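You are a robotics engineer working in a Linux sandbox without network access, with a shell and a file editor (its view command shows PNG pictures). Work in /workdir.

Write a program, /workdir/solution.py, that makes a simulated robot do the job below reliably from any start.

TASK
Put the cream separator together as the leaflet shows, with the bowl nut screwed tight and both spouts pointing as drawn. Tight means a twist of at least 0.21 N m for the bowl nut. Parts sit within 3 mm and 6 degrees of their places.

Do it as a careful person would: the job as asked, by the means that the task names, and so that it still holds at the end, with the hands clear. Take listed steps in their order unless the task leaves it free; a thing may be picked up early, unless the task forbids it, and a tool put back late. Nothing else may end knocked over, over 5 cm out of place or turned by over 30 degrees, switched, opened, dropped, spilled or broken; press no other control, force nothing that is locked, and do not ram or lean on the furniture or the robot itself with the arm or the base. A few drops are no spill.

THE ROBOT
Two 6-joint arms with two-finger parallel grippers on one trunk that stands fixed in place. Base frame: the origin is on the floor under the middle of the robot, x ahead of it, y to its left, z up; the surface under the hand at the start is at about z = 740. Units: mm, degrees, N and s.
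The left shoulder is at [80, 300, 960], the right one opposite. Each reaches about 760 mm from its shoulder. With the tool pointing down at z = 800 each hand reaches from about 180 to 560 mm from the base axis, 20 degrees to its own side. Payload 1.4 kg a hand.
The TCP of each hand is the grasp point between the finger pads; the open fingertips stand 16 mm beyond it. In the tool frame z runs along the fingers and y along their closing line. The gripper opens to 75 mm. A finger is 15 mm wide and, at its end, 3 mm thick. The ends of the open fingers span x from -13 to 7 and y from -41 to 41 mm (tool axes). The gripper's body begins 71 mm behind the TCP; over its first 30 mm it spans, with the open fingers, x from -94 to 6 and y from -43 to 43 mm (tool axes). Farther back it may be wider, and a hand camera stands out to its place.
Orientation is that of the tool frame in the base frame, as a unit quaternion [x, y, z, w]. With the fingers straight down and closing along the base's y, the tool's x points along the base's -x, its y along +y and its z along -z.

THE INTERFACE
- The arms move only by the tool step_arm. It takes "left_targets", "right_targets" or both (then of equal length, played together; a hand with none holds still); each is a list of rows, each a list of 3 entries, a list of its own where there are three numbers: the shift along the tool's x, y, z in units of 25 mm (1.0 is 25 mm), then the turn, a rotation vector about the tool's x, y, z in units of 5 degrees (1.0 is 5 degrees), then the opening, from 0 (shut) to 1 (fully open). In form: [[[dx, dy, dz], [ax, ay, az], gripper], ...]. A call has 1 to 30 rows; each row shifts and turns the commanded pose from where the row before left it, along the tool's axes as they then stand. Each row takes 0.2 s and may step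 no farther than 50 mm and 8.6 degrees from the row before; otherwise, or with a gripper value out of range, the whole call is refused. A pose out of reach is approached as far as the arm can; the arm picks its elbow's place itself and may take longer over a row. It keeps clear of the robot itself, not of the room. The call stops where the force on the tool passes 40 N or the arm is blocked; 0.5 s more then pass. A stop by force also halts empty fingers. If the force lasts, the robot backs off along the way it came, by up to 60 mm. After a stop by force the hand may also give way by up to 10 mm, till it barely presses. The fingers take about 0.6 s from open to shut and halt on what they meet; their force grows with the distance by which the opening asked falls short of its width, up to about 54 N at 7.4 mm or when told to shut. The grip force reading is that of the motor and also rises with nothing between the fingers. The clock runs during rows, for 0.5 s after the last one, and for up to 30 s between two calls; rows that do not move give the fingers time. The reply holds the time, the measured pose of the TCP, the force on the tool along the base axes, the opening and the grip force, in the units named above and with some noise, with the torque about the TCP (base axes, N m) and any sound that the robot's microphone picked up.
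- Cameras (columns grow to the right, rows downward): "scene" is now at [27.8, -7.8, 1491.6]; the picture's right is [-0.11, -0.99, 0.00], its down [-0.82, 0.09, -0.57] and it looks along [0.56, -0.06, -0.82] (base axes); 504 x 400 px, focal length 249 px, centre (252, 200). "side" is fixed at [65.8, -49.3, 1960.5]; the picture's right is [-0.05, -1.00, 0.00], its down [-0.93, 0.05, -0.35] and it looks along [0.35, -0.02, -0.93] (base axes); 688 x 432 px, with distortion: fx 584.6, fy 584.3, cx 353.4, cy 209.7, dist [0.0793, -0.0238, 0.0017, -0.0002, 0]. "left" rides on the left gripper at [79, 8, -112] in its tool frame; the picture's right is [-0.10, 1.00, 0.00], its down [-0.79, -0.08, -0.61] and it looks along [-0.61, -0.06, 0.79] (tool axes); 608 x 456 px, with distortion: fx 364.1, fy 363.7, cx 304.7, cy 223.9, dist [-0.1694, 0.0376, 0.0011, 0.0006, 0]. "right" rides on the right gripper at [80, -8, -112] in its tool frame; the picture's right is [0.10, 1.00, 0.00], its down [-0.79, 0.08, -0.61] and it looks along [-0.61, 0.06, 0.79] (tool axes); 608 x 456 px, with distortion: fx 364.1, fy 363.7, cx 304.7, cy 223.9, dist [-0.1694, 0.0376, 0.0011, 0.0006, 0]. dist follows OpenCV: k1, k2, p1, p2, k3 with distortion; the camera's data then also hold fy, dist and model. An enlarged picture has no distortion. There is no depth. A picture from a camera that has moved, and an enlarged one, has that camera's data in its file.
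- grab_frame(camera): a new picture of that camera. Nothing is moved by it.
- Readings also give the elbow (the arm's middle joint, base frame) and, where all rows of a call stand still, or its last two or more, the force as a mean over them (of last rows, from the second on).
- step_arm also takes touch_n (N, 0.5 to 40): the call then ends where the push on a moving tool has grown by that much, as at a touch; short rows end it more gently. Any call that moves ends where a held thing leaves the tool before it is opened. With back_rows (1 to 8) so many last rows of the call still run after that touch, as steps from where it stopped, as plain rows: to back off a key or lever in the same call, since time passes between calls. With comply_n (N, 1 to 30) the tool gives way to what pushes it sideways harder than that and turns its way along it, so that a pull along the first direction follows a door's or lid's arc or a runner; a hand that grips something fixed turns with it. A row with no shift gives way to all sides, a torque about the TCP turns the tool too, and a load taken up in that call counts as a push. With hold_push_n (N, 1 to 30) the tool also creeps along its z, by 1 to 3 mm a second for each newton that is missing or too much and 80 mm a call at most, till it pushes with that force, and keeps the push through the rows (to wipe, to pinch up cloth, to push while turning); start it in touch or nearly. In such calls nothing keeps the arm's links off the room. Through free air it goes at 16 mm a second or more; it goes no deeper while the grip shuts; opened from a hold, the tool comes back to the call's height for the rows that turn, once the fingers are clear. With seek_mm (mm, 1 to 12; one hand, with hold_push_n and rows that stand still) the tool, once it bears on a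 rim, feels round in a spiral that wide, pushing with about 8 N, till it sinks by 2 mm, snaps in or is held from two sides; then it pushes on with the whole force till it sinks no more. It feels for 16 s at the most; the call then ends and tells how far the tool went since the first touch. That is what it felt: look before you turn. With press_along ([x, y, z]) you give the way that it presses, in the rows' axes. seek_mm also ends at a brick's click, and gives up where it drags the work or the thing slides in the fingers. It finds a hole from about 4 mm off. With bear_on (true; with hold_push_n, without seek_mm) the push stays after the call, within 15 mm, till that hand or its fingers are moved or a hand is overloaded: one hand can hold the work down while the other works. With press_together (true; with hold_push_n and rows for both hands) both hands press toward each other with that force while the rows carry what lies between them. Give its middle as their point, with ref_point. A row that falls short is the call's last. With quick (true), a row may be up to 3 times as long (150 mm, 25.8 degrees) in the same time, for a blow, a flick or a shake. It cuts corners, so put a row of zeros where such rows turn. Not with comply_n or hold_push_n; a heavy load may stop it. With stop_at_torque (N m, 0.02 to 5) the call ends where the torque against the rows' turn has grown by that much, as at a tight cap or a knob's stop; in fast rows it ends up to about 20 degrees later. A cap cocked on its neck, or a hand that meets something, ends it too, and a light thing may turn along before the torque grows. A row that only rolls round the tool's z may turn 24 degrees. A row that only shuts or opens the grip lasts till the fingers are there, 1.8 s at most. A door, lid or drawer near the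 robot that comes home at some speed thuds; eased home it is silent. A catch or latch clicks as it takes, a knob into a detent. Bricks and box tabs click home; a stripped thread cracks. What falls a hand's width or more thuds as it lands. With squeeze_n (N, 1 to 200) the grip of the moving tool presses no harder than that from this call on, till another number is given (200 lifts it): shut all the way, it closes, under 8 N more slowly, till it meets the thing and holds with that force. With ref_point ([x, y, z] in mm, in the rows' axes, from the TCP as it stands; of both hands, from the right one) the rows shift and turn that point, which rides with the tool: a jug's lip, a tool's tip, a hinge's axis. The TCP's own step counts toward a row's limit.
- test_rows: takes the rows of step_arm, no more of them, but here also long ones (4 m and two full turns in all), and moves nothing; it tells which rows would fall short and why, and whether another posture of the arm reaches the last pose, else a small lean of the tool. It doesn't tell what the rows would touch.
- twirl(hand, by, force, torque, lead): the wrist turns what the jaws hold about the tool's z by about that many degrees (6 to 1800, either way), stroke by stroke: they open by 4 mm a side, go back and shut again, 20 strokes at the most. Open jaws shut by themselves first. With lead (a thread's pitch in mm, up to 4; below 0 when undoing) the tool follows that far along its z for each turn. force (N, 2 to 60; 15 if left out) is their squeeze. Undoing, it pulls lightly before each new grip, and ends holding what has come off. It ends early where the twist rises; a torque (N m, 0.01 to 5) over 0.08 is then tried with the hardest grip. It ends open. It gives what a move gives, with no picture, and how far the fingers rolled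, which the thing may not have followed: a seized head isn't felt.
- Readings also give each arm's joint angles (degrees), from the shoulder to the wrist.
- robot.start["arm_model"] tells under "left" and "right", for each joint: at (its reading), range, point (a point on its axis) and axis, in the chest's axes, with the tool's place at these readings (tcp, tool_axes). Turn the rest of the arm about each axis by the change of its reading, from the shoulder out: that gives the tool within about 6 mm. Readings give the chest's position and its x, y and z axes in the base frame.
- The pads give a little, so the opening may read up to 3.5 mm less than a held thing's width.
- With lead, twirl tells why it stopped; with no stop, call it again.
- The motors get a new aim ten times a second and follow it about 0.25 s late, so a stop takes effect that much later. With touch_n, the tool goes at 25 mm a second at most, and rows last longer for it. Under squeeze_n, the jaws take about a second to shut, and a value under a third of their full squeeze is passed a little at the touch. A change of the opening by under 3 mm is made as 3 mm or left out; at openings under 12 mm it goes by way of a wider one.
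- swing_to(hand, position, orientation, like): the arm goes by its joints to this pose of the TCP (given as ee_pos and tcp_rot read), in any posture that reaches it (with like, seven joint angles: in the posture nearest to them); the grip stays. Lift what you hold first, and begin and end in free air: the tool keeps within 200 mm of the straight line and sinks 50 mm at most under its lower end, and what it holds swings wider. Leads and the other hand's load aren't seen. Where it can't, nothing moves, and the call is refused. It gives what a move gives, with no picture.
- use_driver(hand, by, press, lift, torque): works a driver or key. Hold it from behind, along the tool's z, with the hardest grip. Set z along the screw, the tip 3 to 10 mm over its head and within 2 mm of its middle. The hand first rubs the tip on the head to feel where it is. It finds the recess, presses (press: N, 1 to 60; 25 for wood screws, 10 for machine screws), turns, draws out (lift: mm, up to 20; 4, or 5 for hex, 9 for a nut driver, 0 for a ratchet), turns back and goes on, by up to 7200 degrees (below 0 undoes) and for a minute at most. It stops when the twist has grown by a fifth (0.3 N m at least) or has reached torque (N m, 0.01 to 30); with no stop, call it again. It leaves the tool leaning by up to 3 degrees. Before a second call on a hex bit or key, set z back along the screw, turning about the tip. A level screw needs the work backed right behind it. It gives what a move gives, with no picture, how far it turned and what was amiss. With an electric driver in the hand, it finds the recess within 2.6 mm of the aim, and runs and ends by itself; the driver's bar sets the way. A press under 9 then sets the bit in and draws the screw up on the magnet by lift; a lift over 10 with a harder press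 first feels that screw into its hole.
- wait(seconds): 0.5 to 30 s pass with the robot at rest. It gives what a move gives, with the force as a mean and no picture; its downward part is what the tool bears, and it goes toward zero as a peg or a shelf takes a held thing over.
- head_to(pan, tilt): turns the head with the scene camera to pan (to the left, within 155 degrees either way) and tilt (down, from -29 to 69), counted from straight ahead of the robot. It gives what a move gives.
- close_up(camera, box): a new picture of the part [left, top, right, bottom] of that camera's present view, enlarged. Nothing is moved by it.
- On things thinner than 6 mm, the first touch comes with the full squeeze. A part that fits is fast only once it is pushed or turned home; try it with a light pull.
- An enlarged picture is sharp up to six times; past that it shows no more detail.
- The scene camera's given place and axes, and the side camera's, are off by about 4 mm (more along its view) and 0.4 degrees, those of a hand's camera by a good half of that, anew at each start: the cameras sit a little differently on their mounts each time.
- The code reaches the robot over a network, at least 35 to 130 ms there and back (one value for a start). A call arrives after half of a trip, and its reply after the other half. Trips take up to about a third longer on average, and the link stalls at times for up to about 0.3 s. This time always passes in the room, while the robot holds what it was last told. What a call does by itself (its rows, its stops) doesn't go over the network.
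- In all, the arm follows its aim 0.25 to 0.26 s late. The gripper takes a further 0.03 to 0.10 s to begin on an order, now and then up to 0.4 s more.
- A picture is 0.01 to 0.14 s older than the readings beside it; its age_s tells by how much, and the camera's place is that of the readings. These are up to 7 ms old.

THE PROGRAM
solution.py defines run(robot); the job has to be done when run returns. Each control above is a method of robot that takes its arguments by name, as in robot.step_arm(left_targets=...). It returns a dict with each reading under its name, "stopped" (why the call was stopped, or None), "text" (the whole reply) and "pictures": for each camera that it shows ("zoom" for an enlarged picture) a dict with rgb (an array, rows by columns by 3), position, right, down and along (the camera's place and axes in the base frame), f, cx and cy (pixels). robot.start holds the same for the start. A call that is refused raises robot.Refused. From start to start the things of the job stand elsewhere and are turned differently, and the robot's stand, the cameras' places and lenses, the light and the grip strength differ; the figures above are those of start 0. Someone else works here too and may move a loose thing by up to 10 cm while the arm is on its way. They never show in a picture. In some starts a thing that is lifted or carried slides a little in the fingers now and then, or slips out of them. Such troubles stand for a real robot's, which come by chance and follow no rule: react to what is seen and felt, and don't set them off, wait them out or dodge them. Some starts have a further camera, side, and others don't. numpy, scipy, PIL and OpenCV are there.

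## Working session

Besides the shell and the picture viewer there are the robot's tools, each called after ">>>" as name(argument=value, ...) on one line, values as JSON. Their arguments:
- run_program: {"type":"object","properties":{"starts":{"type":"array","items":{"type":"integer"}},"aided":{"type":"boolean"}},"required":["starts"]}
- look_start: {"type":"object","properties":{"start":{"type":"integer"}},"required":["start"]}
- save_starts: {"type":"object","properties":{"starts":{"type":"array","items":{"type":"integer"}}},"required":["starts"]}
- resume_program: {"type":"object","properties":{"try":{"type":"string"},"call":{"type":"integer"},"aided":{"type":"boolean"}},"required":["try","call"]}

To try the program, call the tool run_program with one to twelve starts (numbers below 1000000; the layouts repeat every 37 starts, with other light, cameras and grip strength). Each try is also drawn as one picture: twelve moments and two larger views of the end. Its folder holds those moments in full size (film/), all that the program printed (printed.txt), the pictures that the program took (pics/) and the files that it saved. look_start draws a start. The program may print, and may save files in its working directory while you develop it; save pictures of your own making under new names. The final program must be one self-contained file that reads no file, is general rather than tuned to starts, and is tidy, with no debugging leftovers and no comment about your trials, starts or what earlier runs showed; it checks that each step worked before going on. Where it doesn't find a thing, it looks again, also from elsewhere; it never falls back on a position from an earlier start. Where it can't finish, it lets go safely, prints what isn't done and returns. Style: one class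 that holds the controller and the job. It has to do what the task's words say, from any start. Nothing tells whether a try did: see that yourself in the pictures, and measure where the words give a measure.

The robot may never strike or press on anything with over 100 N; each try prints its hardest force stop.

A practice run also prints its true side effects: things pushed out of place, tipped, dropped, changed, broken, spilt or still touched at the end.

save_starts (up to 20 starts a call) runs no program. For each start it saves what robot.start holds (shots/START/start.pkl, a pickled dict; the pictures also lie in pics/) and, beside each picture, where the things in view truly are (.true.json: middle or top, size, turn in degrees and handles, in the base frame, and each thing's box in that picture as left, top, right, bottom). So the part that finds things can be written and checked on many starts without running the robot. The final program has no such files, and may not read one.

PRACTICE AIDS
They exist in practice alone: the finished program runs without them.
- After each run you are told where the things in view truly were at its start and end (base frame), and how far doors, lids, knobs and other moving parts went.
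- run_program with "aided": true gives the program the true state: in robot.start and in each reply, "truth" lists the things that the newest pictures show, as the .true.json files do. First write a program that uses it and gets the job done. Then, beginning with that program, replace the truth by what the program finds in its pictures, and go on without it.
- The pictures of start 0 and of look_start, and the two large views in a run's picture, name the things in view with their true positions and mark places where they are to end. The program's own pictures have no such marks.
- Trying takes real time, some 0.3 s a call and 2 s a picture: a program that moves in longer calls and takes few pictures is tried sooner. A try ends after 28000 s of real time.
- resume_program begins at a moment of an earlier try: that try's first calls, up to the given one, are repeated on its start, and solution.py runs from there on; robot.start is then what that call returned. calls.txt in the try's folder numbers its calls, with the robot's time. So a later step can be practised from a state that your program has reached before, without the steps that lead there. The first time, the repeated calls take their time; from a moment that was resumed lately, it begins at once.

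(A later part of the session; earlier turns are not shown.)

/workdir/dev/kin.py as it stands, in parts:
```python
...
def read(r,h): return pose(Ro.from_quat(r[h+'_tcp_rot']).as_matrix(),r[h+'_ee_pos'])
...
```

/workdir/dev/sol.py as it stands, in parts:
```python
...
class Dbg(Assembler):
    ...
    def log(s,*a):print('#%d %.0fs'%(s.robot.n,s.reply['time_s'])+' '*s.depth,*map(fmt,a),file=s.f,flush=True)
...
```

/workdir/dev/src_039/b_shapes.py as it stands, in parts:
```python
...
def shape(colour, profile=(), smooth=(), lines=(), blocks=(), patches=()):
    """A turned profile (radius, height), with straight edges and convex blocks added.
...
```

```bash
cd /workdir/dev; cat ../src/j_job.py
```

```text
    # -------------------------------------------------------------- measuring near by

    def on_axis(self, thing):
        foot = self.where(thing)[:3, 3] - spot(self.base)
        return norm(foot[:2]) < 15 and foot[2] > 95

    def near_view(self, hand, thing, margin):
        return self.close_view(hand, apply(self.where(thing), thing.form.middle), thing.form.bound + margin)

    def seek(self, views, thing, places, shifts, step):
        """Take a thing to have the pose, with one of the shifts, in which the views show it best. Returns the ranking."""
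        finds = []
        for place in places:
            self.believe(thing, place)
            scores = sum(self.likeness(view, thing, shifts, step) for view in views) - 0.003 * norm(shifts, axis=1).clip(0, 30)
            finds.append((-scores.max(), len(finds), pose(shifts[scores.argmax()]) @ place))
        self.believe(thing, min(finds)[2])
        return [place for _, _, place in sorted(finds)]

    def shown(self, views, thing, landmarks=()):
        """Fit a thing to the views. Returns how well each of them then shows it."""
        self.fit(views, [thing, *landmarks])
        return [self.likeness(view, thing)[0] for view in views]

    def confirm(self, views, thing, landmarks=(), floor=TABLE - 5):
        least = 0.2 if thing.hand or lean(placed(thing)) > 40 else 0.32
        if max(self.shown(views, thing, landmarks)) < least or self.where(thing)[2, 3] < floor:
            self.forget(thing)
            raise Trouble("it is not where it was expected")

    def track(self, views, thing, places, shifts, step, landmarks=()):
        """Fit a thing as it is believed to lie, unless it shows clearly better in another pose."""
        best, state = 1.15 * sum(self.shown(views, thing, landmarks)) + 0.03, dict(vars(thing))
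        for place in self.seek(views, thing, places, shifts, step)[:8]:
            self.believe(thing, place)
            score = sum(self.shown(views, thing, landmarks))
            if score > best:
                best, state = score, dict(vars(thing))
            if best > 0.45 * len(views):
                break
        vars(thing).update(state)
        self.confirm(views, thing, landmarks)

    def measure_loose(self, hand, thing):
        known = placed(thing)
        leans = lean(known) > 1
        locate(thing, known, (2 * leans, 2 * leans, 3 * (leans or thing.kind in POINTED), 1.5, 1.5, 0.5))
        self.track([self.near_view(hand, thing, 30)], thing, [known], grid(steps(24, 2), steps(24, 2), [0]), 2.5)
        if norm(spot(thing) - known[:3, 3]) > 9:
            raise Trouble("it has been moved")

    def measure_held(self, thing, views, landmarks=()):
        """Find a part between the fingers, where it may have slid down and swung."""
        tool, known = self.tool(thing.hand), self.where(thing)
        pads, closing = apply(tool, thing.way.point), tool[:3, 1]
        level = unit(np.cross(closing, UP))
        shifts = grid(np.arange(-9, min(thing.form.height, 24) - 2, 1.5), steps(6, 1.5)) @ [np.cross(closing, level), level]
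        turns = [swing * closing for swing in steps(35, 5)]
        turns += [turn * axis for turn, axis in product(steps(9, 3), (UP, 1.5 * level)) if turn and thing.way.wall]
        places = [pose(pads, turn) @ pose(-pads) @ known for turn in turns]
        self.track(views, thing, places, shifts, 1.5, landmarks)

    def look_at_stack(self, thing):
        """Pictures of the stack and a part, and the landmarks that correct each camera's pose in them."""
        low, high = TABLE + (0 if thing.way.play else 90), max(self.where(part)[2, 3] + part.form.height for part in self.stack + [thing]) + 12
        middle, radius = np.r_[spot(self.base)[:2], (low + high) / 2], max(72, (high - low) / 2 + 10, 1.3 * thing.form.bound)
        landmarks = [part for part in self.stack if part.kind not in ("ring", "disc") or part is self.stack[-1]]
        views = [self.close_view(hand, middle, radius) for hand in HANDS]
        for view in views:
            self.register(view, [landmarks], [view.slack], 16 if self.parked(view.camera) else 8)
        if thing.way.play:
            views.append(self.close_view("scene", middle, radius))
        self.fit(views, landmarks, reach=2)
        return views, landmarks

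    def measure_fitted(self, thing):
        """Find a part along the stack's axis. Returns its offset from its seat."""
        seat, known, pointed = self.seat(thing.kind), placed(thing), thing.kind in POINTED
        lowest = -NUT_TRAVEL if thing.kind == "nut" else 0
        locate(thing, known, (2, 2, 4 * pointed, 1, 1, 3))
        views, landmarks = self.look_at_stack(thing)
        heights = np.arange(lowest + 4, TABLE + thing.way.stops[0] - seat[2], 10)
        places = [pose(seat + height * UP, yaw(known) * UP) for height in heights]
        self.seek(views, thing, places + [known], grid(steps(3, 1.5), steps(3, 1.5), range(-5, 5)), 1.5)
        if pointed:
            self.fit(views, [thing])
            self.find_heading(views, thing)
        self.confirm(views, thing, landmarks, seat[2] + lowest - (2 if thing.kind == "disc" else 4))
        return spot(thing) - seat

    def measure_cups(self, plug):
        """Find the cups within their play, as the head and the parked hands see them."""
        views, landmarks = self.look_at_stack(plug)
        views = [view for view in views if view.camera == "scene" or self.parked(view.camera)]
        for cup in (part for part in self.stack[1:] if part.way.wall > 50):
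            loose = cup is self.stack[-1]
            place = pose(spot(self.base) + cup.way.seat * UP, yaw(placed(cup)) * UP)
            locate(cup, place, (loose, loose, 3 * (cup.kind in POINTED), 2, 2, 2 * loose))
            self.seek(views, cup, [place], grid(steps(5, 1), steps(5, 1), range(1 + 6 * loose)), 1)
        self.fit(views, landmarks, reach=2)

    def measure_heading(self, spout):
        """Find where a spout in the stack points. Returns the turn that it lacks."""
        views, landmarks = self.look_at_stack(spout)
        self.find_heading(views, spout)
        self.fit(views, landmarks)
        return self.amiss(spout)

    # -------------------------------------------------------------- handling

    def caught(self, thing):
        """Whether a part is so far down on the stack that it stays there if it is let go."""
        return self.on_axis(thing) and self.where(thing)[2, 3] < TABLE + thing.way.caught

    def started(self, thing):
        """Whether the nut is on its thread or the plug in its socket, where they are not to be pulled."""
        place, play = pose(-self.seat(thing.kind)) @ self.where(thing), 3 * thing.way.play
        return thing.kind in ("nut", "plug") and self.caught(thing) and lean(place) < 7 + play and norm(place[:2, 3]) < 3 + play

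    def close_in(self, hand, poses, point):
        """Bring a point of the open fingers from above a part to its grasp."""
        for goal, step, tolerance in zip(poses[1:], (10, 6), (1.3, 0.8)):
            self.line(hand, goal, step)
            error = self.settle(hand, goal, point, tolerance, 6)
            if norm(error[:2]) > 4 or abs(error[2]) > 6:
                raise Trouble("the hand is held back")

    def reach(self, hand, tool, opening):
        """Bring an empty hand to a pose, with the other one out of its way."""
        self.park(OTHER[hand])
        self.arms[hand].opening = opening
        self.travel(hand, self.solve(hand, tool))

    def grip(self, thing, plan):
        hand, way = plan.hand, thing.way
        self.reach(hand, approach(way, placed(thing) @ plan.tool, plan.cramped)[0], way.opening)
        if self.on_axis(thing):
            self.measure_fitted(thing)
        else:
            self.measure_loose(hand, thing)
        self.tried.append(plan)
        self.close_in(hand, approach(way, placed(thing) @ plan.tool, plan.cramped), way.point)
        if not max(0.4, way.width - 5) < self.work_fingers(hand, 0, way.force) < way.width + 4:
            raise Trouble("the fingers missed it")
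        hold = inv(self.tool(hand)) @ placed(thing)
        hold[1, 3] -= apply(hold, way.height * UP)[1] + plan.side * way.wall
        locate(thing, hold, (2.5, 4, 2.5, 2, 1, 2) if way.wall else (1.5, 4, 1.5, 2, 1, 2), way.point).hand = hand
        if not self.started(thing):
            self.line(hand, raised(self.tool(hand), 28), 5)
            self.measure_held(thing, [self.near_view(hand, thing, 16)])

    def bring(self, thing, place, tolerance=0.8):
        """Move a held part straight to a pose and let it come to rest there."""
        way = straight(self.where(thing), place, 5)
        if len(way) > 2:
            self.carry(thing, way)
        self.settle(thing.hand, place @ inv(placed(thing)), apply(placed(thing), 5 * UP), tolerance, 6)

    def align(self, thing, plan, height):
        """Bring a held part to a height over its seat, looking again until it is there."""
        if abs(self.where(thing)[2, 3] - TABLE - height) > 18 or self.where(thing)[2, 3] < TABLE + height - 3:
            self.line(thing.hand, raised(self.tool(thing.hand), TABLE + height - self.where(thing)[2, 3]), 6)
        for _ in range(3):
            self.measure_held(thing, *self.look_at_stack(thing))
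            self.revise(thing, plan)
            seen, place = self.where(thing), self.goal(thing, plan, height)
            self.bring(thing, place)
            if lean(seen) < 4 and norm((place - seen)[:2, 3]) < 8:
                return

    def lower(self, thing, place):
        """Lower a held part in short steps until it is home, turning or shifting it gently where it hangs."""
        arm, leeway = self.arms[thing.hand], 3 if thing.way.drop else 0.8 + 0.8 * thing.way.weight
        unloaded, level, push, hangs = arm.command - arm.angles - arm.play, np.inf, 0, 0
        for count in range(40):
            start, wiggle = self.where(thing), 0
            gap = (start - place)[2, 3]
            if gap < level - 1.5:
                level, push, hangs = gap, 0, 0
            if gap < leeway or hangs > (8 if thing.kind == "bottom" else 2):
                break
            step = min(gap + 1.5, np.clip(2 * count - 3, 3, 9))
            if push > 5.5:
                step, hangs = 0.7, hangs + 1
                if thing.kind == "bottom" and gap > 4.5:
                    place = swung(place, place[:3, 3], -8)
                else:
                    wiggle = min(hangs, 3) * (1.3 if thing.form.radius > 50 else 0.8)
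            goal, push = raised(blend(start, raised(place, gap), 0.6), -step), push + step
            self.carry(thing, [start, *(pose(wiggle * side) @ goal for side in WIGGLE if wiggle), goal])
        self.send(thing.hand, [arm.angles + unloaded + 0.5 * arm.play])
        return gap < leeway + 0.4

    def bear_down(self, thing, force, travel=0.0):
        """Push a held part straight down, commanding each soft joint as much farther as its share of the force takes."""
        hand, arm = thing.hand, self.arms[thing.hand]
        frames = self.true_chain(hand, arm.angles, self.posture(hand).load)
        slope = jacobian(frames, apply(frames[-1], spot(thing)))
        ahead = np.linalg.solve(slope, (0, 0, 0, 0, 0, -travel)) - force * np.degrees(slope[5]) / 1000 / STIFFNESS
        self.send(hand, np.linspace(arm.command, arm.command + ahead, 6)[1:])

    def press_home(self, plug, force):
        self.work_fingers(plug.hand, 0)
        if lean(self.where(plug)) > 1.5:
            self.bring(plug, pose(self.where(plug)[:3, 3], yaw(self.where(plug)) * UP))
        self.bear_down(plug, 0.3 * force, self.where(plug)[2, 3] - self.seat("plug")[2])
        for share in (0.25, 0.25, 0.2, -0.5, -0.5):
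            self.bear_down(plug, share * force)

    def withdraw(self, hand, way):
        for goal in approach(way, self.tool(hand))[1::-1]:
            if self.solve(hand, goal) is not None:
                self.line(hand, goal, 9)

    def let_go(self, thing):
        """Open the fingers and draw the hand back to where it sees the part."""
        hand = thing.hand
        locate(thing, self.where(thing)).hand = None
        self.work_fingers(hand, thing.way.opening)
        self.withdraw(hand, thing.way)

    def set_aside(self, thing, plan):
        """Put a held part down on a free spot. Unless it is left standing there, it has to be found anew."""
        hand, hold = thing.hand, inv(placed(thing))
        self.travel(hand, self.solve(hand, raised(plan.place @ hold, 40 + sunk(thing.way, plan.place @ hold))))
        self.measure_held(thing, [self.near_view(hand, thing, 16)])
        fall = sunk(thing.way, plan.place @ inv(placed(thing)))
        self.bring(thing, raised(plan.place, fall + 18))
        self.lower(thing, raised(plan.place, max(fall, thing.way.drop * (thing.kind == "disc"))))
        self.let_go(thing)
        locate(thing, plan.place)
        if lean(plan.place) > 1 or fall > 8:
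            self.forget(thing)

    def put_on(self, thing, plan):
        """Take a held part to its seat and leave it there."""
        hand, stops = thing.hand, thing.way.stops
        if not self.on_axis(thing):
            self.travel(hand, self.solve(hand, self.goal(thing, plan, stops[0] + 10) @ inv(placed(thing))))
        if len(stops) > 1 and self.where(thing)[2, 3] > TABLE + stops[0] - 8:
            self.align(thing, plan, stops[0])
        for _ in range(3):
            if self.started(thing):
                break
            self.align(thing, plan, stops[-1])
            if self.lower(thing, self.goal(thing, plan)):
                break
        if not self.caught(thing):
            raise Trouble("it does not go on")
        if thing.kind == "nut":
            self.sweep(hand, self.sweep_range(hand, plan.tilt)[-2], PITCH / 360)
        if thing.kind == "plug" and plan.tilt <= 70:
            self.press_home(thing, min(20 + 4 * len(self.tried), 32))
            self.centre(thing)
        elif thing.way.play and self.where(thing)[2, 3] < self.seat(thing.kind)[2] + 3:
            middle = spot(self.stack[-1] if thing.kind == "float" else self.base)
            self.bring(thing, pose(np.r_[middle[:2], self.where(thing)[2, 3]], yaw(plan.place) * UP))
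            self.bear_down(thing, thing.way.weight)
        self.let_go(thing)

    def centre(self, plug):
        """The cups' plays add up, so lift the tank a little by the plug and nudge the chamber onto the base's axis with it."""
        chamber, floater, tank = self.stack[-3:]
        middle = spot(self.base) + floater.sway * (-0.4, -0.4, 0) + (tank.way.seat + 0.8) * UP
        self.bear_down(plug, -tank.way.weight)
        for count in range(9):
            self.measure_cups(plug)
            lag, place = (middle - spot(chamber)) * (1, 1, 0), self.where(plug)
            lead = 1.5 * unit(lag) * (count < 6 and norm(lag) > 1 + 0.1 * count)
            if not lead.any() and norm((middle - spot(tank))[:2]) < 1 + 0.05 * count:
                break
            self.bring(plug, pose(place[:3, 3] + middle + lead - spot(tank), yaw(place) * UP), 0.5)
< truncated lines 274-313 >
...he headings, first to last, through which a hand can turn the nut without a break."""
        middle, runs = bearing(spot(self.base) - SHOULDER[hand]), [[]]
        for heading in middle - steps(100, 5):
            feasible = self.effort(hand, [self.nut_grasp(heading, tilt, depth) for depth in (13, -5)])[0] < np.inf
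            runs = runs[:-1] + [runs[-1] + [heading]] if feasible else runs + [[]]
        return max(runs, key=len)

    def sweep(self, hand, end, sink=0.0):
        """Swing the hand about the stack's axis to a heading, sinking by so much for each degree."""
        start = self.tool(hand)
        angle = wrap(end - self.arms[hand].angles[0]) - wrap(bearing(start[:, 1]) - 90 - self.arms[hand].angles[0])
        turns = np.linspace(0, angle, int(abs(angle) / 7) + 2)
        self.trace(hand, [raised(swung(start, spot(self.base), turn), -sink * abs(turn)) for turn in turns])
        return self.reply[hand + "_ft_torque"][2]

    def screw_down(self, nut):
        """Run the nut down its thread stroke by stroke, and tighten it."""
        way = nut.way
        hand, tilt = max(product(HANDS, range(15, 46, 5)), key=lambda pair: len(self.sweep_range(*pair)) - pair[1] / 6)
        headings, twist = self.sweep_range(hand, tilt)[1:-1], 0
        entry = min(headings, key=lambda heading: self.effort(hand, approach(way, self.nut_grasp(heading, tilt))[1:])[0])
        poses = approach(way, grasp(way, pose(spot(nut)), entry, tilt))
        self.park(OTHER[hand])
        self.arms[hand].opening = way.opening
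        self.travel(hand, lifted(hand, self.solve(hand, poses[1]), poses[1][2, 3] + 35, 3))
        self.look_at_stack(nut)
        self.close_in(hand, poses, way.point)
        for _ in range(40):
            self.sweep(hand, headings[0])
            depth = -self.measure_fitted(nut)[2]
            self.settle(hand, self.nut_grasp(headings[0], tilt, depth), way.point, 1.1, 5)
            if depth < NUT_TRAVEL - 1.6 and twist < 0.16:
                self.work_fingers(hand, 0, way.force)
                twist, tight = self.sweep(hand, headings[-1], PITCH / 360), False
            else:
                twist, tight = 0, self.tighten(hand, headings)
            self.work_fingers(hand, way.opening)
            if tight:
                self.sweep(hand, entry)
                self.withdraw(hand, way)
                if depth < NUT_TRAVEL - 3:
                    raise Trouble("it binds above its seat")
                locate(nut, pose(self.seat("nut") - NUT_TRAVEL * UP))
                return
        raise Trouble("it does not come tight")

    def tighten(self, hand, headings):
        """Turn the nut in small steps with the firmest grip. Returns whether it came to resist enough."""
        arm = self.arms[hand]
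        self.work_fingers(hand, 0)
        unloaded, twists = arm.command - arm.angles, [0]
        for heading in headings[1:]:
            twists.append(self.sweep(hand, heading, PITCH / 360))
            if min(twists[-2:]) >= TIGHT:
                break
        self.send(hand, [arm.angles + unloaded])
        return min(twists[-2:]) >= TIGHT

    # -------------------------------------------------------------- the spouts

    def aim(self, spout):
        """Turn a spout in the stack to its heading, by the end of its channel."""
        point = np.array([0, 0, 10])

        def poses(tilt):
            tool = placed(spout) @ slanted((112, 0, spout.form.lines[-1, 1, 2] - 6), 180, tilt)
            return [tool @ pose(-point - back * UP) for back in (70, 25, 0)]

        hand, tilt = self.handiest(40, range(45, 81, 5), poses)
        self.reach(hand, poses(tilt)[0], 40)
        turn = self.measure_heading(spout)
        self.close_in(hand, poses(tilt), point)
        self.work_fingers(hand, 0, 15)
        goal = swung(self.tool(hand), spot(spout), turn)
        self.line(hand, goal, 3)
        self.settle(hand, goal, point, 1.2)
        self.work_fingers(hand, 50)
        self.line(hand, goal @ pose(-70 * UP))
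        self.park(hand)

    def check_spouts(self):
        """The parts above may have turned a spout along; turning the lower one takes the upper one with it."""
        for spout in (thing for thing in self.stack[1:] if thing.kind in POINTED):
            for _ in range(4):
                if abs(self.measure_heading(spout)) < 3.5:
                    break
                self.aim(spout)
            else:
                raise Trouble(f"the {spout.kind} spout does not point as drawn")

    # -------------------------------------------------------------- lost parts

    def changes(self, view):
        """Where the head's view differs from its first one, or shows a place that a part has left. The stack counts less."""
        now, camera = tones(view.lens["rgb"]), self.camera_frame(view)[0]
        shift = np.c_[np.eye(2), [view.lens[c] - self.first_view.lens[c] for c in ("cx", "cy")]]
        change = now - cv2.warpAffine(tones(self.first_view.lens["rgb"]), shift, now.shape[1::-1], borderMode=cv2.BORDER_REPLICATE)
        mask = np.float32(norm(change - np.median(change, axis=(0, 1)), axis=2) > 0.12)
        gone = [part for part in self.first_parts if all(norm(spot(part) - spot(other)) > 6 for other in self.loose())]
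        for part, value in [*product(gone, [1]), *product(self.stack[1:], [0.4])]:
            pixels = project(view.lens, apply(self.seen_from(view, camera, part), surface(part.form, 200)))
            cv2.fillConvexPoly(mask, cv2.convexHull(np.int32(pixels)), value)
        return mask

    def credible(self, thing):
        """A supposed part has to lie where the head sees a change, unless it is hidden or was overlooked at first."""
        view, camera = self.head_view, self.camera_frame(self.head_view)[0]
        skin = apply(self.seen_from(view, camera, thing), surface(thing.form, 200))
        skin = skin[self.visible(view, camera, skin, thing)]
        overlooked = lean(placed(thing)) < 10 and sum(part.kind == thing.kind for part in self.first_parts) < PARTS.count(thing.kind)
        return overlooked or len(skin) < 12 or sample(view.changes, project(view.lens, skin)[None]).mean() > 0.33

    def tumble(self, views, kind, ground, ray, shifts):
        """The part of a kind that the views show best, however it lies, as (likeness, thing); a ray leads from the ground to it."""
        form, finds = SHAPES[kind], []
        step = max(3, form.bound / 10)
        places = [pose(ground + ray * depth(form, turn, form.middle) / ray[2], turn) @ pose(-form.middle) for turn in attitudes(kind)]
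        for place in self.seek(views, body(kind, np.eye(4)), places, shifts, step)[:8]:
            thing = body(kind, place, (12, 12, 12, 8, 8, 8 if len(views) > 1 else 3))
            for view in views:
                view.slack.value = np.zeros(6)
            self.fit(views, [thing], reach=1.5 * step)
            score = np.mean(self.shown(views, thing) * np.minimum(1, [self.novelty(view, thing) / 0.65 for view in views]))
            finds.append((score * (self.credible(thing) and spot(thing)[2] - depth(form, placed(thing)) > TABLE - 5), thing))
        return max(finds, key=lambda find: find[0])

    def suspects(self, view, kind):
        """Parts of a kind in any pose, where a view shows their colour and something new, as (likeness, thing)."""
        xs, ys, bound = range(-260, 340, 3), range(-640, 640, 3), SHAPES[kind].bound
        table, camera = apply(placed(self.base), grid(xs, ys, [0])), self.camera_frame(view)[0]
        pixels = project(view.lens, apply(inv(camera), table)).reshape(len(xs), len(ys), 2)
        if view is self.head_view:
            new = sample(view.changes, pixels)
        else:
            new = self.visible(view, camera, apply(inv(camera), table)).reshape(len(xs), len(ys))
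        colour = sample(self.filtered(view, colour_field, SHAPES[kind].colour, view.wood, True), pixels)
        weight = cv2.GaussianBlur(new * colour, (0, 0), bound / 5).ravel()
        weight *= np.min([norm(table - SHOULDER[hand], axis=1) for hand in HANDS], axis=0) < 800
        found = []
        while len(found) < 6 and weight.max() > 0.02:
            centre = table[weight.argmax()]
            weight[norm(table - centre, axis=1) < 1.3 * bound] = 0
            ray = unit(camera[:3, 3] - centre)
            points = centre + np.outer(range(1, 330, 3), ray)
            ground = points[self.visible(view, camera, apply(inv(camera), points)).argmax()]
            found.append(self.tumble([view], kind, ground, ray, grid(*[steps(0.7 * bound, max(2.5, bound / 12))] * 2, [0])))
        return found

    def inspect(self, sighting, guess):
        """Look from two more sides at what may be a lost part, and keep it if it is one."""
        kind, middle = guess.kind, apply(placed(guess), guess.form.middle)
        ray = unit(self.camera_frame(sighting)[0][:3, 3] - middle)
        hand, views = min(HANDS, key=lambda hand: norm(middle - SHOULDER[hand])), [sighting]
        self.inspected.append(middle)
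        self.park(OTHER[hand])
        for angles in self.lookouts(hand, [middle], 2):
            self.travel(hand, angles)
            views.append(self.near_view(hand, guess, 45))
        drop = min(middle[2] - TABLE, depth(guess.form, placed(guess), guess.form.middle) + 25)
        step = max(3, guess.form.bound / 10)
        shifts = grid(step * steps(4, 1), step * steps(4, 1), np.arange(-3, 60, step)) @ np.r_[np.eye(2, 3), [ray]]
        score, thing = self.tumble(views, kind, middle - ray * drop / ray[2], ray, shifts)
        known = any(norm(spot(other) - spot(thing)) < 12 for other in self.things if other.kind == kind)
        if score > (0.3 if len(views) > 1 else 0.45) and not known:
            place = pose(spot(thing), yaw(placed(thing)) * UP) if lean(placed(thing)) < 4 else placed(thing)
            locate(thing, raised(place, max(0, TABLE + depth(thing.form, place) - place[2, 3])))
            self.things.append(thing)

    def promise(self, guess):
        """How well a view shows a supposed part, less for each time that its place has been inspected before."""
        score, thing = guess
        visits = sum(norm(apply(placed(thing), thing.form.middle) - middle) < 25 for middle in self.inspected)
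        return score * self.credible(thing) * 0.75**visits

    def outlooks(self, kind):
        """Views of the table, first from the head, then from the hands."""
        self.head_view = self.table_view()
        self.head_view.changes = self.changes(self.head_view)
        yield self.head_view
        for hand in HANDS[::-1]:
            for angles in self.lookouts(hand, self.cells(kind), 8):
                self.park(OTHER[hand])
                self.travel(hand, angles)
                yield self.wide_view(hand)

    def search(self, kind):
        """Look for a part on the stack's axis, and then all over the table."""
        for hand in HANDS:
            self.park(hand)
        if self.tried and self.tried[-1].fitting:
            self.things.append(body(kind, self.tried[-1].place))
            with suppress(Trouble):
                self.measure_fitted(self.things[-1])
                return
        for view in self.outlooks(kind):
            guesses = self.sightings(view, kind, self.cells(kind)) + self.suspects(view, kind)
            for _ in range(3):
                guess = max(guesses, key=self.promise, default=None)
                if guess and self.promise(guess) > 0.2:
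                    guesses = without(guesses, guess)
                    self.inspect(view, guess[1])
                if kind not in self.missing():
                    return

    # -------------------------------------------------------------- the job

    def next_part(self, kind):
        """The part of a kind to go on with: the one in a hand, else the one on the stack, else the farthest."""
        for _ in range(3):
            if kind in self.missing():
                self.search(kind)
        found = [thing for thing in without(self.things, *self.stack) if thing.kind == kind]
        return max(found, key=lambda thing: (bool(thing.hand), self.on_axis(thing), spot(thing)[0]), default=None)

    def recover(self, kind):
        """After a trouble, bring the hands into free air."""
        for hand, arm in self.arms.items():
            thing = self.held(hand)
            if thing and self.caught(thing):
                self.let_go(thing)
            elif not self.parked(hand):
                if not thing:
                    self.work_fingers(hand, np.clip(self.reply[hand + "_opening"] + 10 * (not arm.opening), HANDLING[kind].opening, SPAN))
                self.follow(hand, paced(hand, [arm.angles, lifted(hand, arm.angles, forward(hand, arm.angles)[2, 3] + 20, 3)]))

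    def install(self, kind):
        """Fit the next part of a kind, trying anew after each trouble."""
        self.tried, self.inspected, trouble = [], [], None
        for _ in range(16):
            try:
                if trouble:
                    trouble = None
                    self.recover(kind)
                thing = self.next_part(kind)
                if thing is None:
                    trouble = "it is not to be found"
                    break
                if not thing.hand:
                    if self.on_axis(thing) and self.accept(thing):
                        return
                    if kind == "ring" and self.caught(thing):
                        self.tuck_in(thing)
                        continue
                    self.grip(thing, self.plan(thing))
                plan = self.tried[-1]
                self.revise(thing, plan)
                (self.put_on if plan.fitting else self.set_aside)(thing, plan)
            except (Trouble, self.robot.Refused) as error:
                trouble = error
        raise Trouble(f"{kind}: {trouble or 'it does not sit in its place'}")

    def clear_hands(self):
        """Set down what a hand still holds, and park both."""
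        for hand in HANDS:
            thing = self.held(hand)
            if thing and self.caught(thing):
                self.let_go(thing)
            elif thing:
                plan = Record(place=pose(self.free_spots(thing)[0], yaw(self.where(thing)) * UP), fitting=False)
                self.revise(thing, plan)
                self.set_aside(thing, plan)
            self.park(hand)

    def assemble(self):
        try:
            self.survey()
            for kind in PARTS:
                self.install(kind)
            self.clear_hands()
            self.check_spouts()
            print("The separator is put together.")
        except (Trouble, self.robot.Refused) as trouble:
            print(f"Stopped: {trouble}. Not done:", ", ".join(PARTS[len(self.stack[1:]):] + ("the last check of the spouts",)))
            with suppress(Trouble, self.robot.Refused):
                self.clear_hands()


def run(robot):
    Assembler(robot).assemble()
```

```bash
cd /workdir/dev; sed -n 273,314p ../src/j_job.py; for s in 90 92 97 100; do echo == $s; grep -A9 "press_home" ../runs/039_start$s/log.txt | cut -c1-160; done; grep -n "plug" ../src/[a-h]_*.py | cut -c1-220
```

```text
            self.bring(plug, pose(place[:3, 3] + middle + lead - spot(tank), yaw(place) * UP), 0.5)

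    def tuck_in(self, ring):
        """Stroke a ring that rides on the rim of the bowl's bottom inward, with the shut fingers."""
        seat = self.seat("ring")
        offset = (spot(ring) - seat) * (1, 1, 0)
        outward = unit(offset - 20 * placed(ring)[:3, 2] * (1, 1, 0))

        def poses(heading):
            track = ((31 + norm(offset), 75), (31 + norm(offset), 16), (31 + norm(offset), 4), (27, 4))
            return [slanted(seat + radius * outward + height * UP, heading, 25) @ pose((-5, 0, -16)) for radius, height in track]

        hand, heading = self.handiest(0, range(-180, 180, 10), poses)
        high, above, touch, inside = poses(heading)
        self.reach(hand, high, 0)
        self.look_at_stack(ring)
        self.close_in(hand, (high, above), (5, 0, 16))
        for goal in (touch, inside, above, high):
            self.line(hand, goal, 3)

    def accept(self, thing):
        """Count a part as fitted if it is seen in its place; the nut is first screwed down."""
        offset, play = self.measure_fitted(thing), thing.way.play
        rim = offset[2] + min(thing.form.radius, 52) * np.radians(lean(placed(thing)))
        if thing.kind == "nut" and self.started(thing):
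            self.screw_down(thing)
        elif norm(offset[:2]) < 2.5 + 1.5 * play and rim < 2.6 and abs(self.amiss(thing)) < 3:
            thing.sway = spot(thing) - spot(self.stack[-1])
            locate(thing, pose(self.seat(thing.kind), yaw(placed(thing)) * UP), (0, 0, 3 * (thing.kind in POINTED), play, play, 0))
        else:
            return False
        self.stack.append(thing)
        return True

    # -------------------------------------------------------------- the nut

    def nut_grasp(self, heading, tilt, depth=0.0):
        return grasp(HANDLING["nut"], pose(self.seat("nut") - depth * UP), heading, tilt)

    def sweep_range(self, hand, tilt):
        """The headings, first to last, through which a hand can turn the nut without a break."""
        middle, runs = bearing(spot(self.base) - SHOULDER[hand]), [[]]
== 90
#1048 1554s   press_home plug 24
#1049 1556s    work_fingers right 0 -> 16.80
#1050 1557s      push [ -1.3   2.4 238.5] lean [-0.6 -0.4] F[-0.4 -0.5 10.2] T[-0.07, 0.12, 0.0] o16.8
#1051 1559s      push [ -3.6   1.6 235.8] lean [-0.2 -0.3] F[-0.9 -1.  16. ] T[-0.02, 0.03, -0.01] o16.8
#1052 1560s      push [ -9.4  -0.7 221.7] lean [1.8 0.7] F[-1.9 -0.4 17.7] T[0.15, -0.17, -0.02] o16.8
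#1053 1562s      push [-11.3  -1.4 214.4] lean [2.8 1.2] F[ 0.9  0.1 19.9] T[0.27, -0.23, 0.05] o16.8
#1054 1563s      push [ -8.   -0.2 223.9] lean [1.4 0.5] F[-1.1 -1.4 10.9] T[0.15, -0.06, 0.02] o16.8
#1055 1565s      push [ -4.6   0.6 228.4] lean [0.5 0.1] F[-1.3 -1.3 -0.5] T[0.03, 0.03, -0.01] o16.8
#1055 1565s   centre plug
#1059 1567s       tank [ -0.7   2.5 220. ] lean [0. 0.]
== 92
#1083 1713s   press_home plug 24
#1084 1714s    work_fingers right 0 -> 17.00
#1085 1716s      push [ -1.3   0.2 239.7] lean [-0.7 -0.1] F[-0.9 -1.5  9.6] T[-0.05, 0.04, -0.01] o17.0
#1086 1718s      push [ -2.9  -2.2 236.5] lean [-0.4  0.4] F[-1.9 -2.2 13.4] T[0.05, -0.08, -0.04] o17.0
#1087 1719s      push [ -5.2  -4.6 222.4] lean [0.8 1.4] F[ 2.1  0.5 18.1] T[-0.07, -0.07, 0.02] o17.0
#1088 1721s      push [ -6.2  -5.6 216. ] lean [1.7 2.1] F[ 1.8  0.6 20.3] T[-0.02, -0.2, -0.05] o17.0
#1089 1723s      push [ -3.7  -2.5 225.7] lean [0.6 1. ] F[ 0.1  0.3 10.7] T[0.0, -0.09, -0.04] o17.0
#1090 1724s      push [ -1.1   0.6 230. ] lean [-0.2  0.1] F[-0.5 -0.5  0.6] T[0.05, -0.03, -0.02] o17.0
#1090 1724s   centre plug
#1094 1726s       tank [ -0.2   0.3 220. ] lean [0. 0.]
== 97
#1171 1691s   press_home plug 24
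#1172 1693s    work_fingers right 0 -> 16.80
#1173 1694s      push [ -2.5  -2.5 230.3] lean [0.2 0.3] F[1.2 0.9 6.7] T[0.24, 0.07, 0.09] o16.8
#1174 1696s      push [ -4.9  -3.8 226. ] lean [0.7 0.5] F[ 1.3 -0.3 11. ] T[0.01, -0.03, -0.04] o16.8
#1175 1697s      push [ -6.5  -4.9 223. ] lean [1.2 0.9] F[ 1.8  0.  17.8] T[-0.04, -0.07, 0.02] o16.8
#1176 1699s      push [ -7.8  -5.7 219.5] lean [1.6 1.1] F[ 1.7  0.6 21.2] T[0.01, -0.09, -0.01] o16.8
#1177 1700s      push [ -4.9  -2.7 225.2] lean [0.7 0.2] F[ 1.2  1.3 10.8] T[0.03, -0.02, -0.07] o16.8
#1178 1702s      push [ -2.5  -0.3 229.3] lean [ 0.1 -0.4] F[1.  0.4 1.3] T[0.07, 0.02, 0.02] o16.8
#1178 1702s   centre plug
#1182 1704s       tank [  1.1  -0.2 220. ] lean [-0.  0.]
== 100
#1226 1966s   press_home plug 24
#1227 1967s    work_fingers left 0 -> 16.50
#1228 1969s      push [ -3.4   4.  239.1] lean [-0.1  0.1] F[-0.4 -0.3  9.2] T[0.02, 0.11, -0.02] o16.5
#1229 1970s      push [ -5.4   4.9 236.6] lean [ 0.2 -0.1] F[-1.2  1.4 16.1] T[-0.03, 0.06, 0.0] o16.5
#1230 1972s      push [ -7.3   6.2 227.4] lean [ 1.2 -0.7] F[ 0.3 -1.9 16.3] T[-0.1, -0.08, 0.0] o16.5
#1231 1974s      push [ -8.9   6.8 220.4] lean [ 2.2 -1.4] F[ 1.2 -2.  19.9] T[-0.19, -0.18, 0.03] o16.5
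#1232 1975s      push [ -6.6   4.9 227.2] lean [ 1.  -0.6] F[-0.6  0.  11.9] T[-0.08, -0.03, 0.01] o16.5
#1233 1977s      push [ -3.4   3.3 231.4] lean [ 0.4 -0.1] F[-0.9  0.1 -2.6] T[-0.04, -0.05, 0.01] o16.5
#1233 1977s   centre plug
#1237 1979s       tank [ -1.7   2.9 220. ] lean [ 0. -0.]
../src/b_shapes.py:6:PERCH = {"disc": 23, "neck": 23, "ring": 9, "plug": 16}
../src/b_shapes.py:8:PARTS = ("bottom", "ring", "cone") + ("disc",) * 7 + ("neck", "hood", "nut", "milk", "cream", "chamber", "float", "tank", "plug")
../src/b_shapes.py:9:SEARCH_ORDER = ("tank", "milk", "cream", "chamber", "float", "plug", "disc", "neck", "bottom", "hood", "cone", "ring", "nut")
../src/b_shapes.py:96:    "plug": shape("green", [(0, 0), (3.5, 0), (5.5, 4), (5.5, 17), (10, 17), (10, 18.8), (4.4, 22.9), (4.5, 67.4), (9, 71.5),
../src/d_parts.py:31:    handling("plug", 81, (1, 0, 8), 18, 38, 25, 229.6, 244.5, [260, 255], drop=10.5, tilts=(15, 85), play=1.5),
../src/f_find.py:55:                 for kind in ("plug", "disc", "ring")}
../src/f_find.py:56:        if len(spots["plug"]) and len(spots["disc"]):
../src/f_find.py:57:            racks = [pose(spots["plug"][0], angle * UP) for angle in steps(90, 0.5)]
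```

```bash
cd /workdir/dev; for r in 037 038 039; do for d in ../runs/${r}_start*; do echo -n "$(basename $d) "; grep "see plug" $d/log.txt | tail -2 | sed 's/.*pic[0-9]* //' | tr '\n' '|' | cut -c1-150; echo -n " "; grep -c "press_home" $d/log.txt; done; done; grep -i "click\|sound\|heard" ../runs/039_start100/calls.txt | tail; ls ../runs/039_start100 | head -20
```

```text
037_start71 0.59 0.32 0.57 [  0.8  -1.1 261.5] lean [-1.6  0.9] d [ 0.2 -0.2  0.4] 1|0.67 0.38 0.61 [ -0.8  -1.5 230.6] lean [-1.   0.7]|
 1
037_start72 0.55 0.30 0.53 [  0.1  -0.8 260.3] lean [0.1 0.1] d [-0.9 -0.2  0.2] 0|0.68 0.37 0.62 [ -1.4   1.2 229.9] lean [0.  0.2]|
 1
037_start73 0.61 0.30 0.51 [ -1.    1.4 259.6] lean [-0.4  0.1] d [0.2 0.  0.1] 0|0.68 0.41 0.61 [ -2.5   2.1 230.1] lean [ 0.9 -0. ]|
 1
037_start74 0.48 0.48 0.44 [ -1.4   1.6 260.3] lean [ 0.6 -0.2] d [-1.  -0.1  0.7] 1|0.37 0.57 0.53 [ -0.6  -1.  231.4] lean [ 0.1 -0.1]|
 1
037_start75 0.40 0.55 0.49 [  1.1   2.8 259.4] lean [0. 0.] d [-0.3  0.4 -0.1] 0|0.50 0.60 0.54 [ -4.2  -1.7 230.4] lean [ 0.2 -0.2]|
 1
037_start76 0.57 0.36 0.51 [ -0.4  -0.5 260. ] lean [ 0.3 -0.1] d [-0.2 -0.5 -0.1] 0|0.63 0.45 0.59 [ -0.4   1.1 230.7] lean [-1.6  1.1]|
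 1
037_start77 0.46 0.53 0.44 [  3.4  -2.  260.8] lean [-0.1 -0.1] d [-0.1 -0.  -0.1] 0|0.45 0.61 0.60 [ -2.4   0.4 230.5] lean [-1.  -0.3]|
 1
037_start78  0
037_start79 0.35 0.36 0.53 [ -1.1   1.4 259.4] lean [ 0.1 -0.3] d [-0.2  0.3  0.2] 0|0.47 0.59 0.61 [  1.   -0.7 230.6] lean [ 0.3 -0.7]|
 1
037_start80  0
037_start81 0.48 0.52 0.46 [ -2.2   1.5 260.5] lean [-0.2 -0.1] d [ 0.3 -0.1  0.1] 0|0.43 0.62 0.57 [ -0.2  -0.3 230. ] lean [ 0.  -0.8]|
 1
037_start82 0.50 0.51 0.47 [  0.9   0.7 231.2] lean [-1.9 -3.7]|0.50 0.51 0.48 [  3.    0.8 231.1] lean [-2.5 -3.7]|
 11
038_start75 0.51 0.59 0.51 [ -1.7   0.4 230.5] lean [0.2 0.5]|0.50 0.43 0.65 [ -2.1   0.  230.2] lean [-0.1 -0.3]|
 5
038_start78 0.38 0.54 0.50 [ -1.9   0.5 260.2] lean [-0.3  0.1] d [-0.6  0.1  0.1] 0|0.37 0.65 0.62 [ -1.3  -0.1 230.4] lean [-0.4 -0.3]|
 1
038_start79 0.50 0.42 0.35 [  0.4   1.8 234.1] lean [ 1.  -3.9]|0.45 0.41 0.50 [  4.2   0.  231.5] lean [-0.2 -1.7]|
 5
038_start80 0.70 0.36 0.61 [ -0.7   1.  229.6] lean [-0.3 -0.1]|0.48 0.37 0.63 [ -1.4  -0.4 230.3] lean [-0.1 -0.6]|
 5
038_start82  0
038_start83 0.66 0.35 0.59 [  0.4   1.4 229.4] lean [-1.   0.8]|0.50 0.12 0.44 [ -1.7   1.7 245.1] lean [ 2.  -0.6] d [-2.   0.5 -0.1] 2|
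 1
038_start84 0.21 0.10 0.44 [ -0.7   0.9 255.1] lean [ 1.  -0.8] d [-2.1  0.5 -1.1] 2|0.40 0.36 0.43 [  2.8   1.6 233.1] lean [-0.1  0.6]|
 5
038_start85 0.44 0.14 0.45 [  0.4   0.7 255.5] lean [ 0.3 -0.2] d [-0.7 -0.5 -0.4] 0|0.50 0.40 0.65 [ -2.    0.6 229.6] lean [-0.1  0.3]|
 5
038_start86 0.16 0.42 0.37 [  1.3   0.1 255.4] lean [ 0.1 -0.3] d [-0.4 -0.6 -1.1] 0|0.38 0.30 0.61 [  1.1  -0.4 229.9] lean [-0.5 -0. ]|
 5
038_start87  0
038_start88 0.49 0.62 0.57 [ -1.1   0.1 230.3] lean [-0.1  0.3]|0.43 0.42 0.62 [ -0.8   0.3 229.6] lean [-0.4 -0.2]|
 5
038_start89 0.60 0.38 0.57 [ -5.6  -0.  233.2] lean [ 1.8 -1.4]|0.40 0.45 0.58 [ -4.9  -1.6 233.7] lean [-0.1  0.8]|
 5
039_start100 0.69 0.39 0.60 [  0.1  -0.  231.7] lean [-0.6 -0.5]|0.52 0.41 0.65 [ -0.9  -0.1 232.4] lean [-0.5 -0.6]|
 1
039_start101 0.71 0.41 0.61 [ -2.1   1.5 229.5] lean [-0.2 -0.2]|0.57 0.44 0.64 [ -2.1   1.3 229.7] lean [-0.3 -0.1]|
 1
039_start90 0.50 0.63 0.56 [ -1.2  -1.2 230.2] lean [-0.1  0.2]|0.50 0.43 0.66 [ -1.   -1.1 229.9] lean [-0.1  0. ]|
 1
039_start91 0.44 0.62 0.59 [ -1.9  -0.4 230.2] lean [-0.2  0.3]|0.42 0.37 0.63 [ -1.3  -0.5 229.9] lean [-0.5  0. ]|
 1
039_start92 0.47 0.56 0.51 [ -1.4  -0.8 230.5] lean [-1.1 -0.3]|0.43 0.35 0.65 [ -2.7   1.8 230.2] lean [-1.  -0.8]|
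 1
039_start93 0.44 0.59 0.58 [ -1.1  -2.  230. ] lean [0.  0.2]|0.44 0.35 0.63 [ -0.9  -1.9 229.6] lean [-0.3 -0.1]|
 1
039_start94 0.45 0.65 0.58 [ -1.7  -1.2 230.5] lean [-0.5 -0.5]|0.41 0.45 0.65 [ -1.2  -1.1 230. ] lean [-0.6 -0.8]|
 1
039_start95 0.42 0.65 0.61 [ -1.5  -0.3 230.7] lean [-0.   0.2]|0.40 0.39 0.67 [ -1.   -0.5 230.2] lean [-0.1 -0.1]|
 1
039_start96 0.49 0.58 0.58 [ -1.4   0.2 229.9] lean [-0.3  0.2]|0.48 0.28 0.63 [ -1.6   0.6 229.8] lean [-0.2 -0.3]|
 1
039_start97 0.49 0.59 0.50 [ -2.1   0.4 230.6] lean [-0.2  0.3]|0.46 0.41 0.61 [ -1.7   0.7 230.2] lean [-0.7 -0.3]|
 1
039_start98 0.63 0.39 0.64 [ -1.4  -0.6 230.4] lean [-0.3 -0.1]|0.45 0.35 0.66 [ -0.9  -0.7 230.2] lean [-1.   0.1]|
 1
039_start99 0.70 0.45 0.62 [ -0.7   0.7 229.9] lean [-0.1  0.2]|0.53 0.45 0.63 [ -0.5   0.7 229.9] lean [-0.2  0.3]|
 1
calls.txt
film
film.png
first.png
log.txt
pics
printed.txt
send.pkl
snap.pkl
solution.py
table361.png
table404.png
table452.png
truth.pkl
```

```bash
cd /workdir/dev; ls ../runs/039_start100/pics | tail -12; ls ../runs/039_start99/pics | tail -6; tail -50 ../runs/039_start100/calls.txt | cut -c1-170; sed -n 90,100p ../src/b_shapes.py; grep -n '"tank"' -A3 ../src/b_shapes.py | head -20
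```

```text
936_zoom.json
936_zoom.png
937_zoom.json
937_zoom.png
947_zoom.json
947_zoom.png
948_zoom.json
948_zoom.png
987_zoom.json
987_zoom.png
988_zoom.json
988_zoom.png
991_zoom.json
991_zoom.png
992_zoom.json
992_zoom.png
994_zoom.json
994_zoom.png
1219 1958.8 s step_arm
1220 1959.7 s step_arm
1221 1960.5 s step_arm
1222 1961.3 s step_arm
1223 1963.3 s step_arm
1224 1964.2 s step_arm
1225 1965.0 s step_arm
1226 1965.9 s step_arm
1227 1967.2 s step_arm
1228 1968.8 s step_arm
1229 1970.5 s step_arm
1230 1972.1 s step_arm
1231 1973.7 s step_arm
1232 1975.3 s step_arm
1233 1977.0 s step_arm
1234 1978.6 s step_arm
1235 1978.7 s close_up
1236 1978.8 s close_up
1237 1979.5 s close_up
1238 1982.0 s step_arm
1239 1982.8 s step_arm
1240 1983.6 s step_arm
1241 1984.4 s step_arm
1242 1985.3 s step_arm
1243 1986.1 s step_arm
1244 1986.9 s step_arm
1245 1987.0 s close_up
1246 1987.2 s close_up
1247 1987.6 s close_up
1248 1990.3 s step_arm
1249 1991.5 s step_arm
1250 1993.2 s step_arm
1251 1993.3 s close_up
1252 1993.4 s close_up
1253 1994.0 s close_up
1254 2000.3 s step_arm
1255 2001.3 s step_arm
1256 2001.5 s close_up
1257 2001.6 s close_up
1258 2002.5 s close_up
1259 2020.2 s close_up
1260 2020.4 s close_up
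1261 2021.3 s close_up
1262 2040.8 s close_up
1263 2041.0 s close_up
1264 2041.9 s close_up
1265 2044.4 s close_up
1266 2044.5 s close_up
1267 2045.3 s close_up
1268 2048.1 s close_up
    "chamber": cup("white", 42.6, [(52.6, 9.3), (34, 9.3), (34, 18.5), (31, 18.5), (31, 9.3), (4.3, 9.3), (4.5, 6.5), (48, 6.5)]),
    "float": shape("orange", [(0, 0), (26.4, 0), (29, 2.6), (29, 9.6), (26, 12.6), (7, 12.6), (7, 24.6), (5.5, 26.1), (0, 26.1)]),
    "tank": shape("steel", [(47.8, 0), (49.6, 0), (52, 3.1), (52, 6.5), (56.2, 6.5), (65.1, 12.3), (73.8, 21.3), (80.9, 33), (85.3, 48),
                            (86.7, 63), (86.5, 81.5), (87.6, 82.3), (87.6, 83.9), (85.1, 84), (84.5, 63), (79, 34), (66, 14.5), (56, 9),
                            (9.6, 9), (9.5, 26.8), (7.6, 26.5), (5.7, 25), (5.7, 6), (48, 6), (47.8, 0)],
                  smooth=(0, 4, 5, 6, 7, 8, 9, 14, 15, 16, 17, 21)),
    "plug": shape("green", [(0, 0), (3.5, 0), (5.5, 4), (5.5, 17), (10, 17), (10, 18.8), (4.4, 22.9), (4.5, 67.4), (9, 71.5),
                            (9, 89.5), (0, 90)]),
    "rack": shape(None, [(12, 12), (12, 34), (6.5, 34), (6.5, 12)],
                  blocks=[box((-80, 80), (-162, 162), (0, 12))] + [peg + box((-6, 6), (-6, 6), (12, 37)) for peg in PEGS]),
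    "rest": shape(None, lines=rectangle((-37, 37), (9, 16), 9) + rectangle((-37, 37), (-16, -9), 9),
8:PARTS = ("bottom", "ring", "cone") + ("disc",) * 7 + ("neck", "hood", "nut", "milk", "cream", "chamber", "float", "tank", "plug")
9:SEARCH_ORDER = ("tank", "milk", "cream", "chamber", "float", "plug", "disc", "neck", "bottom", "hood", "cone", "ring", "nut")
10-FINGERS = {"finger+": 0.5, "finger-": -0.5}
11-# The tilt at which a part rests on its side, where that is not a right angle.
12-LYING = {"bottom": 113, "cone": 113, "neck": 122}
--
92:    "tank": shape("steel", [(47.8, 0), (49.6, 0), (52, 3.1), (52, 6.5), (56.2, 6.5), (65.1, 12.3), (73.8, 21.3), (80.9, 33), (85.3, 48),
93-                            (86.7, 63), (86.5, 81.5), (87.6, 82.3), (87.6, 83.9), (85.1, 84), (84.5, 63), (79, 34), (66, 14.5), (56, 9),
94-                            (9.6, 9), (9.5, 26.8), (7.6, 26.5), (5.7, 25), (5.7, 6), (48, 6), (47.8, 0)],
95-                  smooth=(0, 4, 5, 6, 7, 8, 9, 14, 15, 16, 17, 21)),
```

```bash
cd /workdir/dev; for d in ../runs/039_start*; do echo -n "$(basename $d) "; grep -A8 "press_home" $d/log.txt | grep push | sed 's/.*push \[ *[-0-9.]* *[-0-9.]* *\([0-9.]*\) *\].*F\[ *[-0-9.]* *[-0-9.]* *\([-0-9.]*\) *\].*/\1@\2/' | tr '\n' ' '; echo; done; cat r2.py | head -120
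```

```text
039_start100 239.1@9.2 236.6@16.1 227.4@16.3 220.4@19.9 227.2@11.9 231.4@-2.6 
039_start101 238.2@10.9 235.2@15.3 221.8@17.5 215.5@20.1 224.2@11.5 228.4@1.4 
039_start90 238.5@10.2 235.8@16. 221.7@17.7 214.4@19.9 223.9@10.9 228.4@-0.5 
039_start91 239.2@10.1 237.1@13.9 227.9@17.1 219.7@21.6 226.3@10.4 229.9@0.4 
039_start92 239.7@9.6 236.5@13.4 222.4@18.1 216.@20.3 225.7@10.7 230.@0.6 
039_start93 230.4@9.1 226.2@12.4 223.1@17.8 218.8@22.5 225.6@11. 229.8@0.9 
039_start94 238.8@10. 236.6@13.4 225.4@16. 219.4@21.2 225.6@10.9 229.2@0.9 
039_start95 233.7@10.2 231.7@13.3 225.2@16.8 220.1@21.5 226.7@10.7 229.7@-1. 
039_start96 229.5@4.4 226.6@10. 224.7@17.6 218.@20.5 226.5@12. 229.7@-0.1 
039_start97 230.3@6.7 226.@11. 223.@17.8 219.5@21.2 225.2@10.8 229.3@1.3 
039_start98 232.3@7.5 225.9@11.7 222.4@17.7 218.4@20.5 225.6@9.6 230.3@3. 
039_start99 238.9@9.4 235.4@13.5 221.2@17.6 215.9@21.7 224.9@10.2 230.@1.4 
def final(A,tag):
    A.clear_hands();p=[t for t in A.things if t.kind=='plug'][0];A.stack=without(A.stack,p);A.measure_cups(p);b=spot(A.base)
    m=[(spot(A.stack[i])-b) for i in (15,16,18)];o=A.measure_fitted(p)
    tr={t['name']:np.array(t['centre'][:2]) for t in A.robot.close_up(camera='scene',box=[100,100,400,300]).get('truth') or []}
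    A.log('FINAL',tag,*m,'plug',A.rel(p),'true',*[tr[k]-tr['bowl bottom'] for k in('float chamber','float') if k in tr and 'bowl bottom' in tr]);A.stack.append(p)
def run(robot):
    A=resume(robot,*RES) if RES else Dbg(robot)
    try:
        if not RES:A.survey();A.log('missing',A.missing(),spot(A.base),bearing(placed(A.base)[:,0]))
        for k in PARTS[len(A.stack)-1:UPTO]:A.install(k)
        A.clear_hands();A.snap('parked')
        if UPTO>30:A.check_spouts();final(A,'')
    except Exception:A.log(traceback.format_exc());print('exc')
    A.snap('end');print('fitted',len(A.stack)-1,'cpu %.0f'%time.process_time())
```

```bash
cd /workdir/dev; ls ../runs/039_start100/pics | sort -n | tail -10; ls ../runs/039_start99/pics | sort -n | tail -10; grep -n "see plug" ../runs/039_start99/log.txt | tail -2; python - <<'E'
import cv2,numpy as np,glob
def L(s,n):
    im=cv2.imread(f'../runs/039_start{s}/pics/{n}_zoom.png');return cv2.resize(im,(640,int(640*im.shape[0]/im.shape[1])))
a=[L(100,n) for n in (1251,1252,1253)]
import re
n=int(re.findall(r'#(\d+) \d+s +see plug',open('../runs/039_start99/log.txt').read())[-2])
b=[L(99,k) for k in (n-2,n-1,n)]
h=max(x.shape[0] for x in a+b)
P=lambda x:np.pad(x,((0,h-x.shape[0]),(0,0),(0,0)))
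cv2.imwrite('/workdir/v/a.png',np.vstack([np.hstack([P(x) for x in a]),np.hstack([P(x) for x in b])]))
E
```

```text
1324_zoom.json
1324_zoom.png
1325_zoom.json
1325_zoom.png
1326_zoom.json
1326_zoom.png
1327_zoom.json
1327_zoom.png
1328_zoom.json
1328_zoom.png
1145_zoom.json
1145_zoom.png
1146_zoom.json
1146_zoom.png
1147_zoom.json
1147_zoom.png
1148_zoom.json
1148_zoom.png
1149_zoom.json
1149_zoom.png
772:#1078 1561s     see plug pic1079 0.70 0.45 0.62 [ -0.7   0.7 229.9] lean [-0.1  0.2]
783:#1092 1569s   see plug pic1093 0.53 0.45 0.63 [ -0.5   0.7 229.9] lean [-0.2  0.3][ WARN:0@0.067] global loadsave.cpp:275 findDecoder imread_('../runs/039_start99/pics/1076_zoom.png'): can't open/read file: check file path/integrity
Traceback (most recent call last):
  File "<stdin>", line 7, in <module>
  File "<stdin>", line 3, in L
AttributeError: 'NoneType' object has no attribute 'shape'
```

```bash
cd /workdir/dev; python - <<'E'
import cv2,numpy as np,glob
def L(s,n):
    im=cv2.imread(f'../runs/039_start{s}/pics/{n}_zoom.png');return cv2.resize(im,(640,int(640*im.shape[0]/im.shape[1])))
a=[L(100,n) for n in (1325,1326,1327)]
b=[L(99,k) for k in (1146,1147,1148)]
h=max(x.shape[0] for x in a+b)
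P=lambda x:np.pad(x,((0,h-x.shape[0]),(0,0),(0,0)))
cv2.imwrite('/workdir/v/a.png',np.vstack([np.hstack([P(x) for x in a]),np.hstack([P(x) for x in b])]))
E
```

```text
(no output)
```

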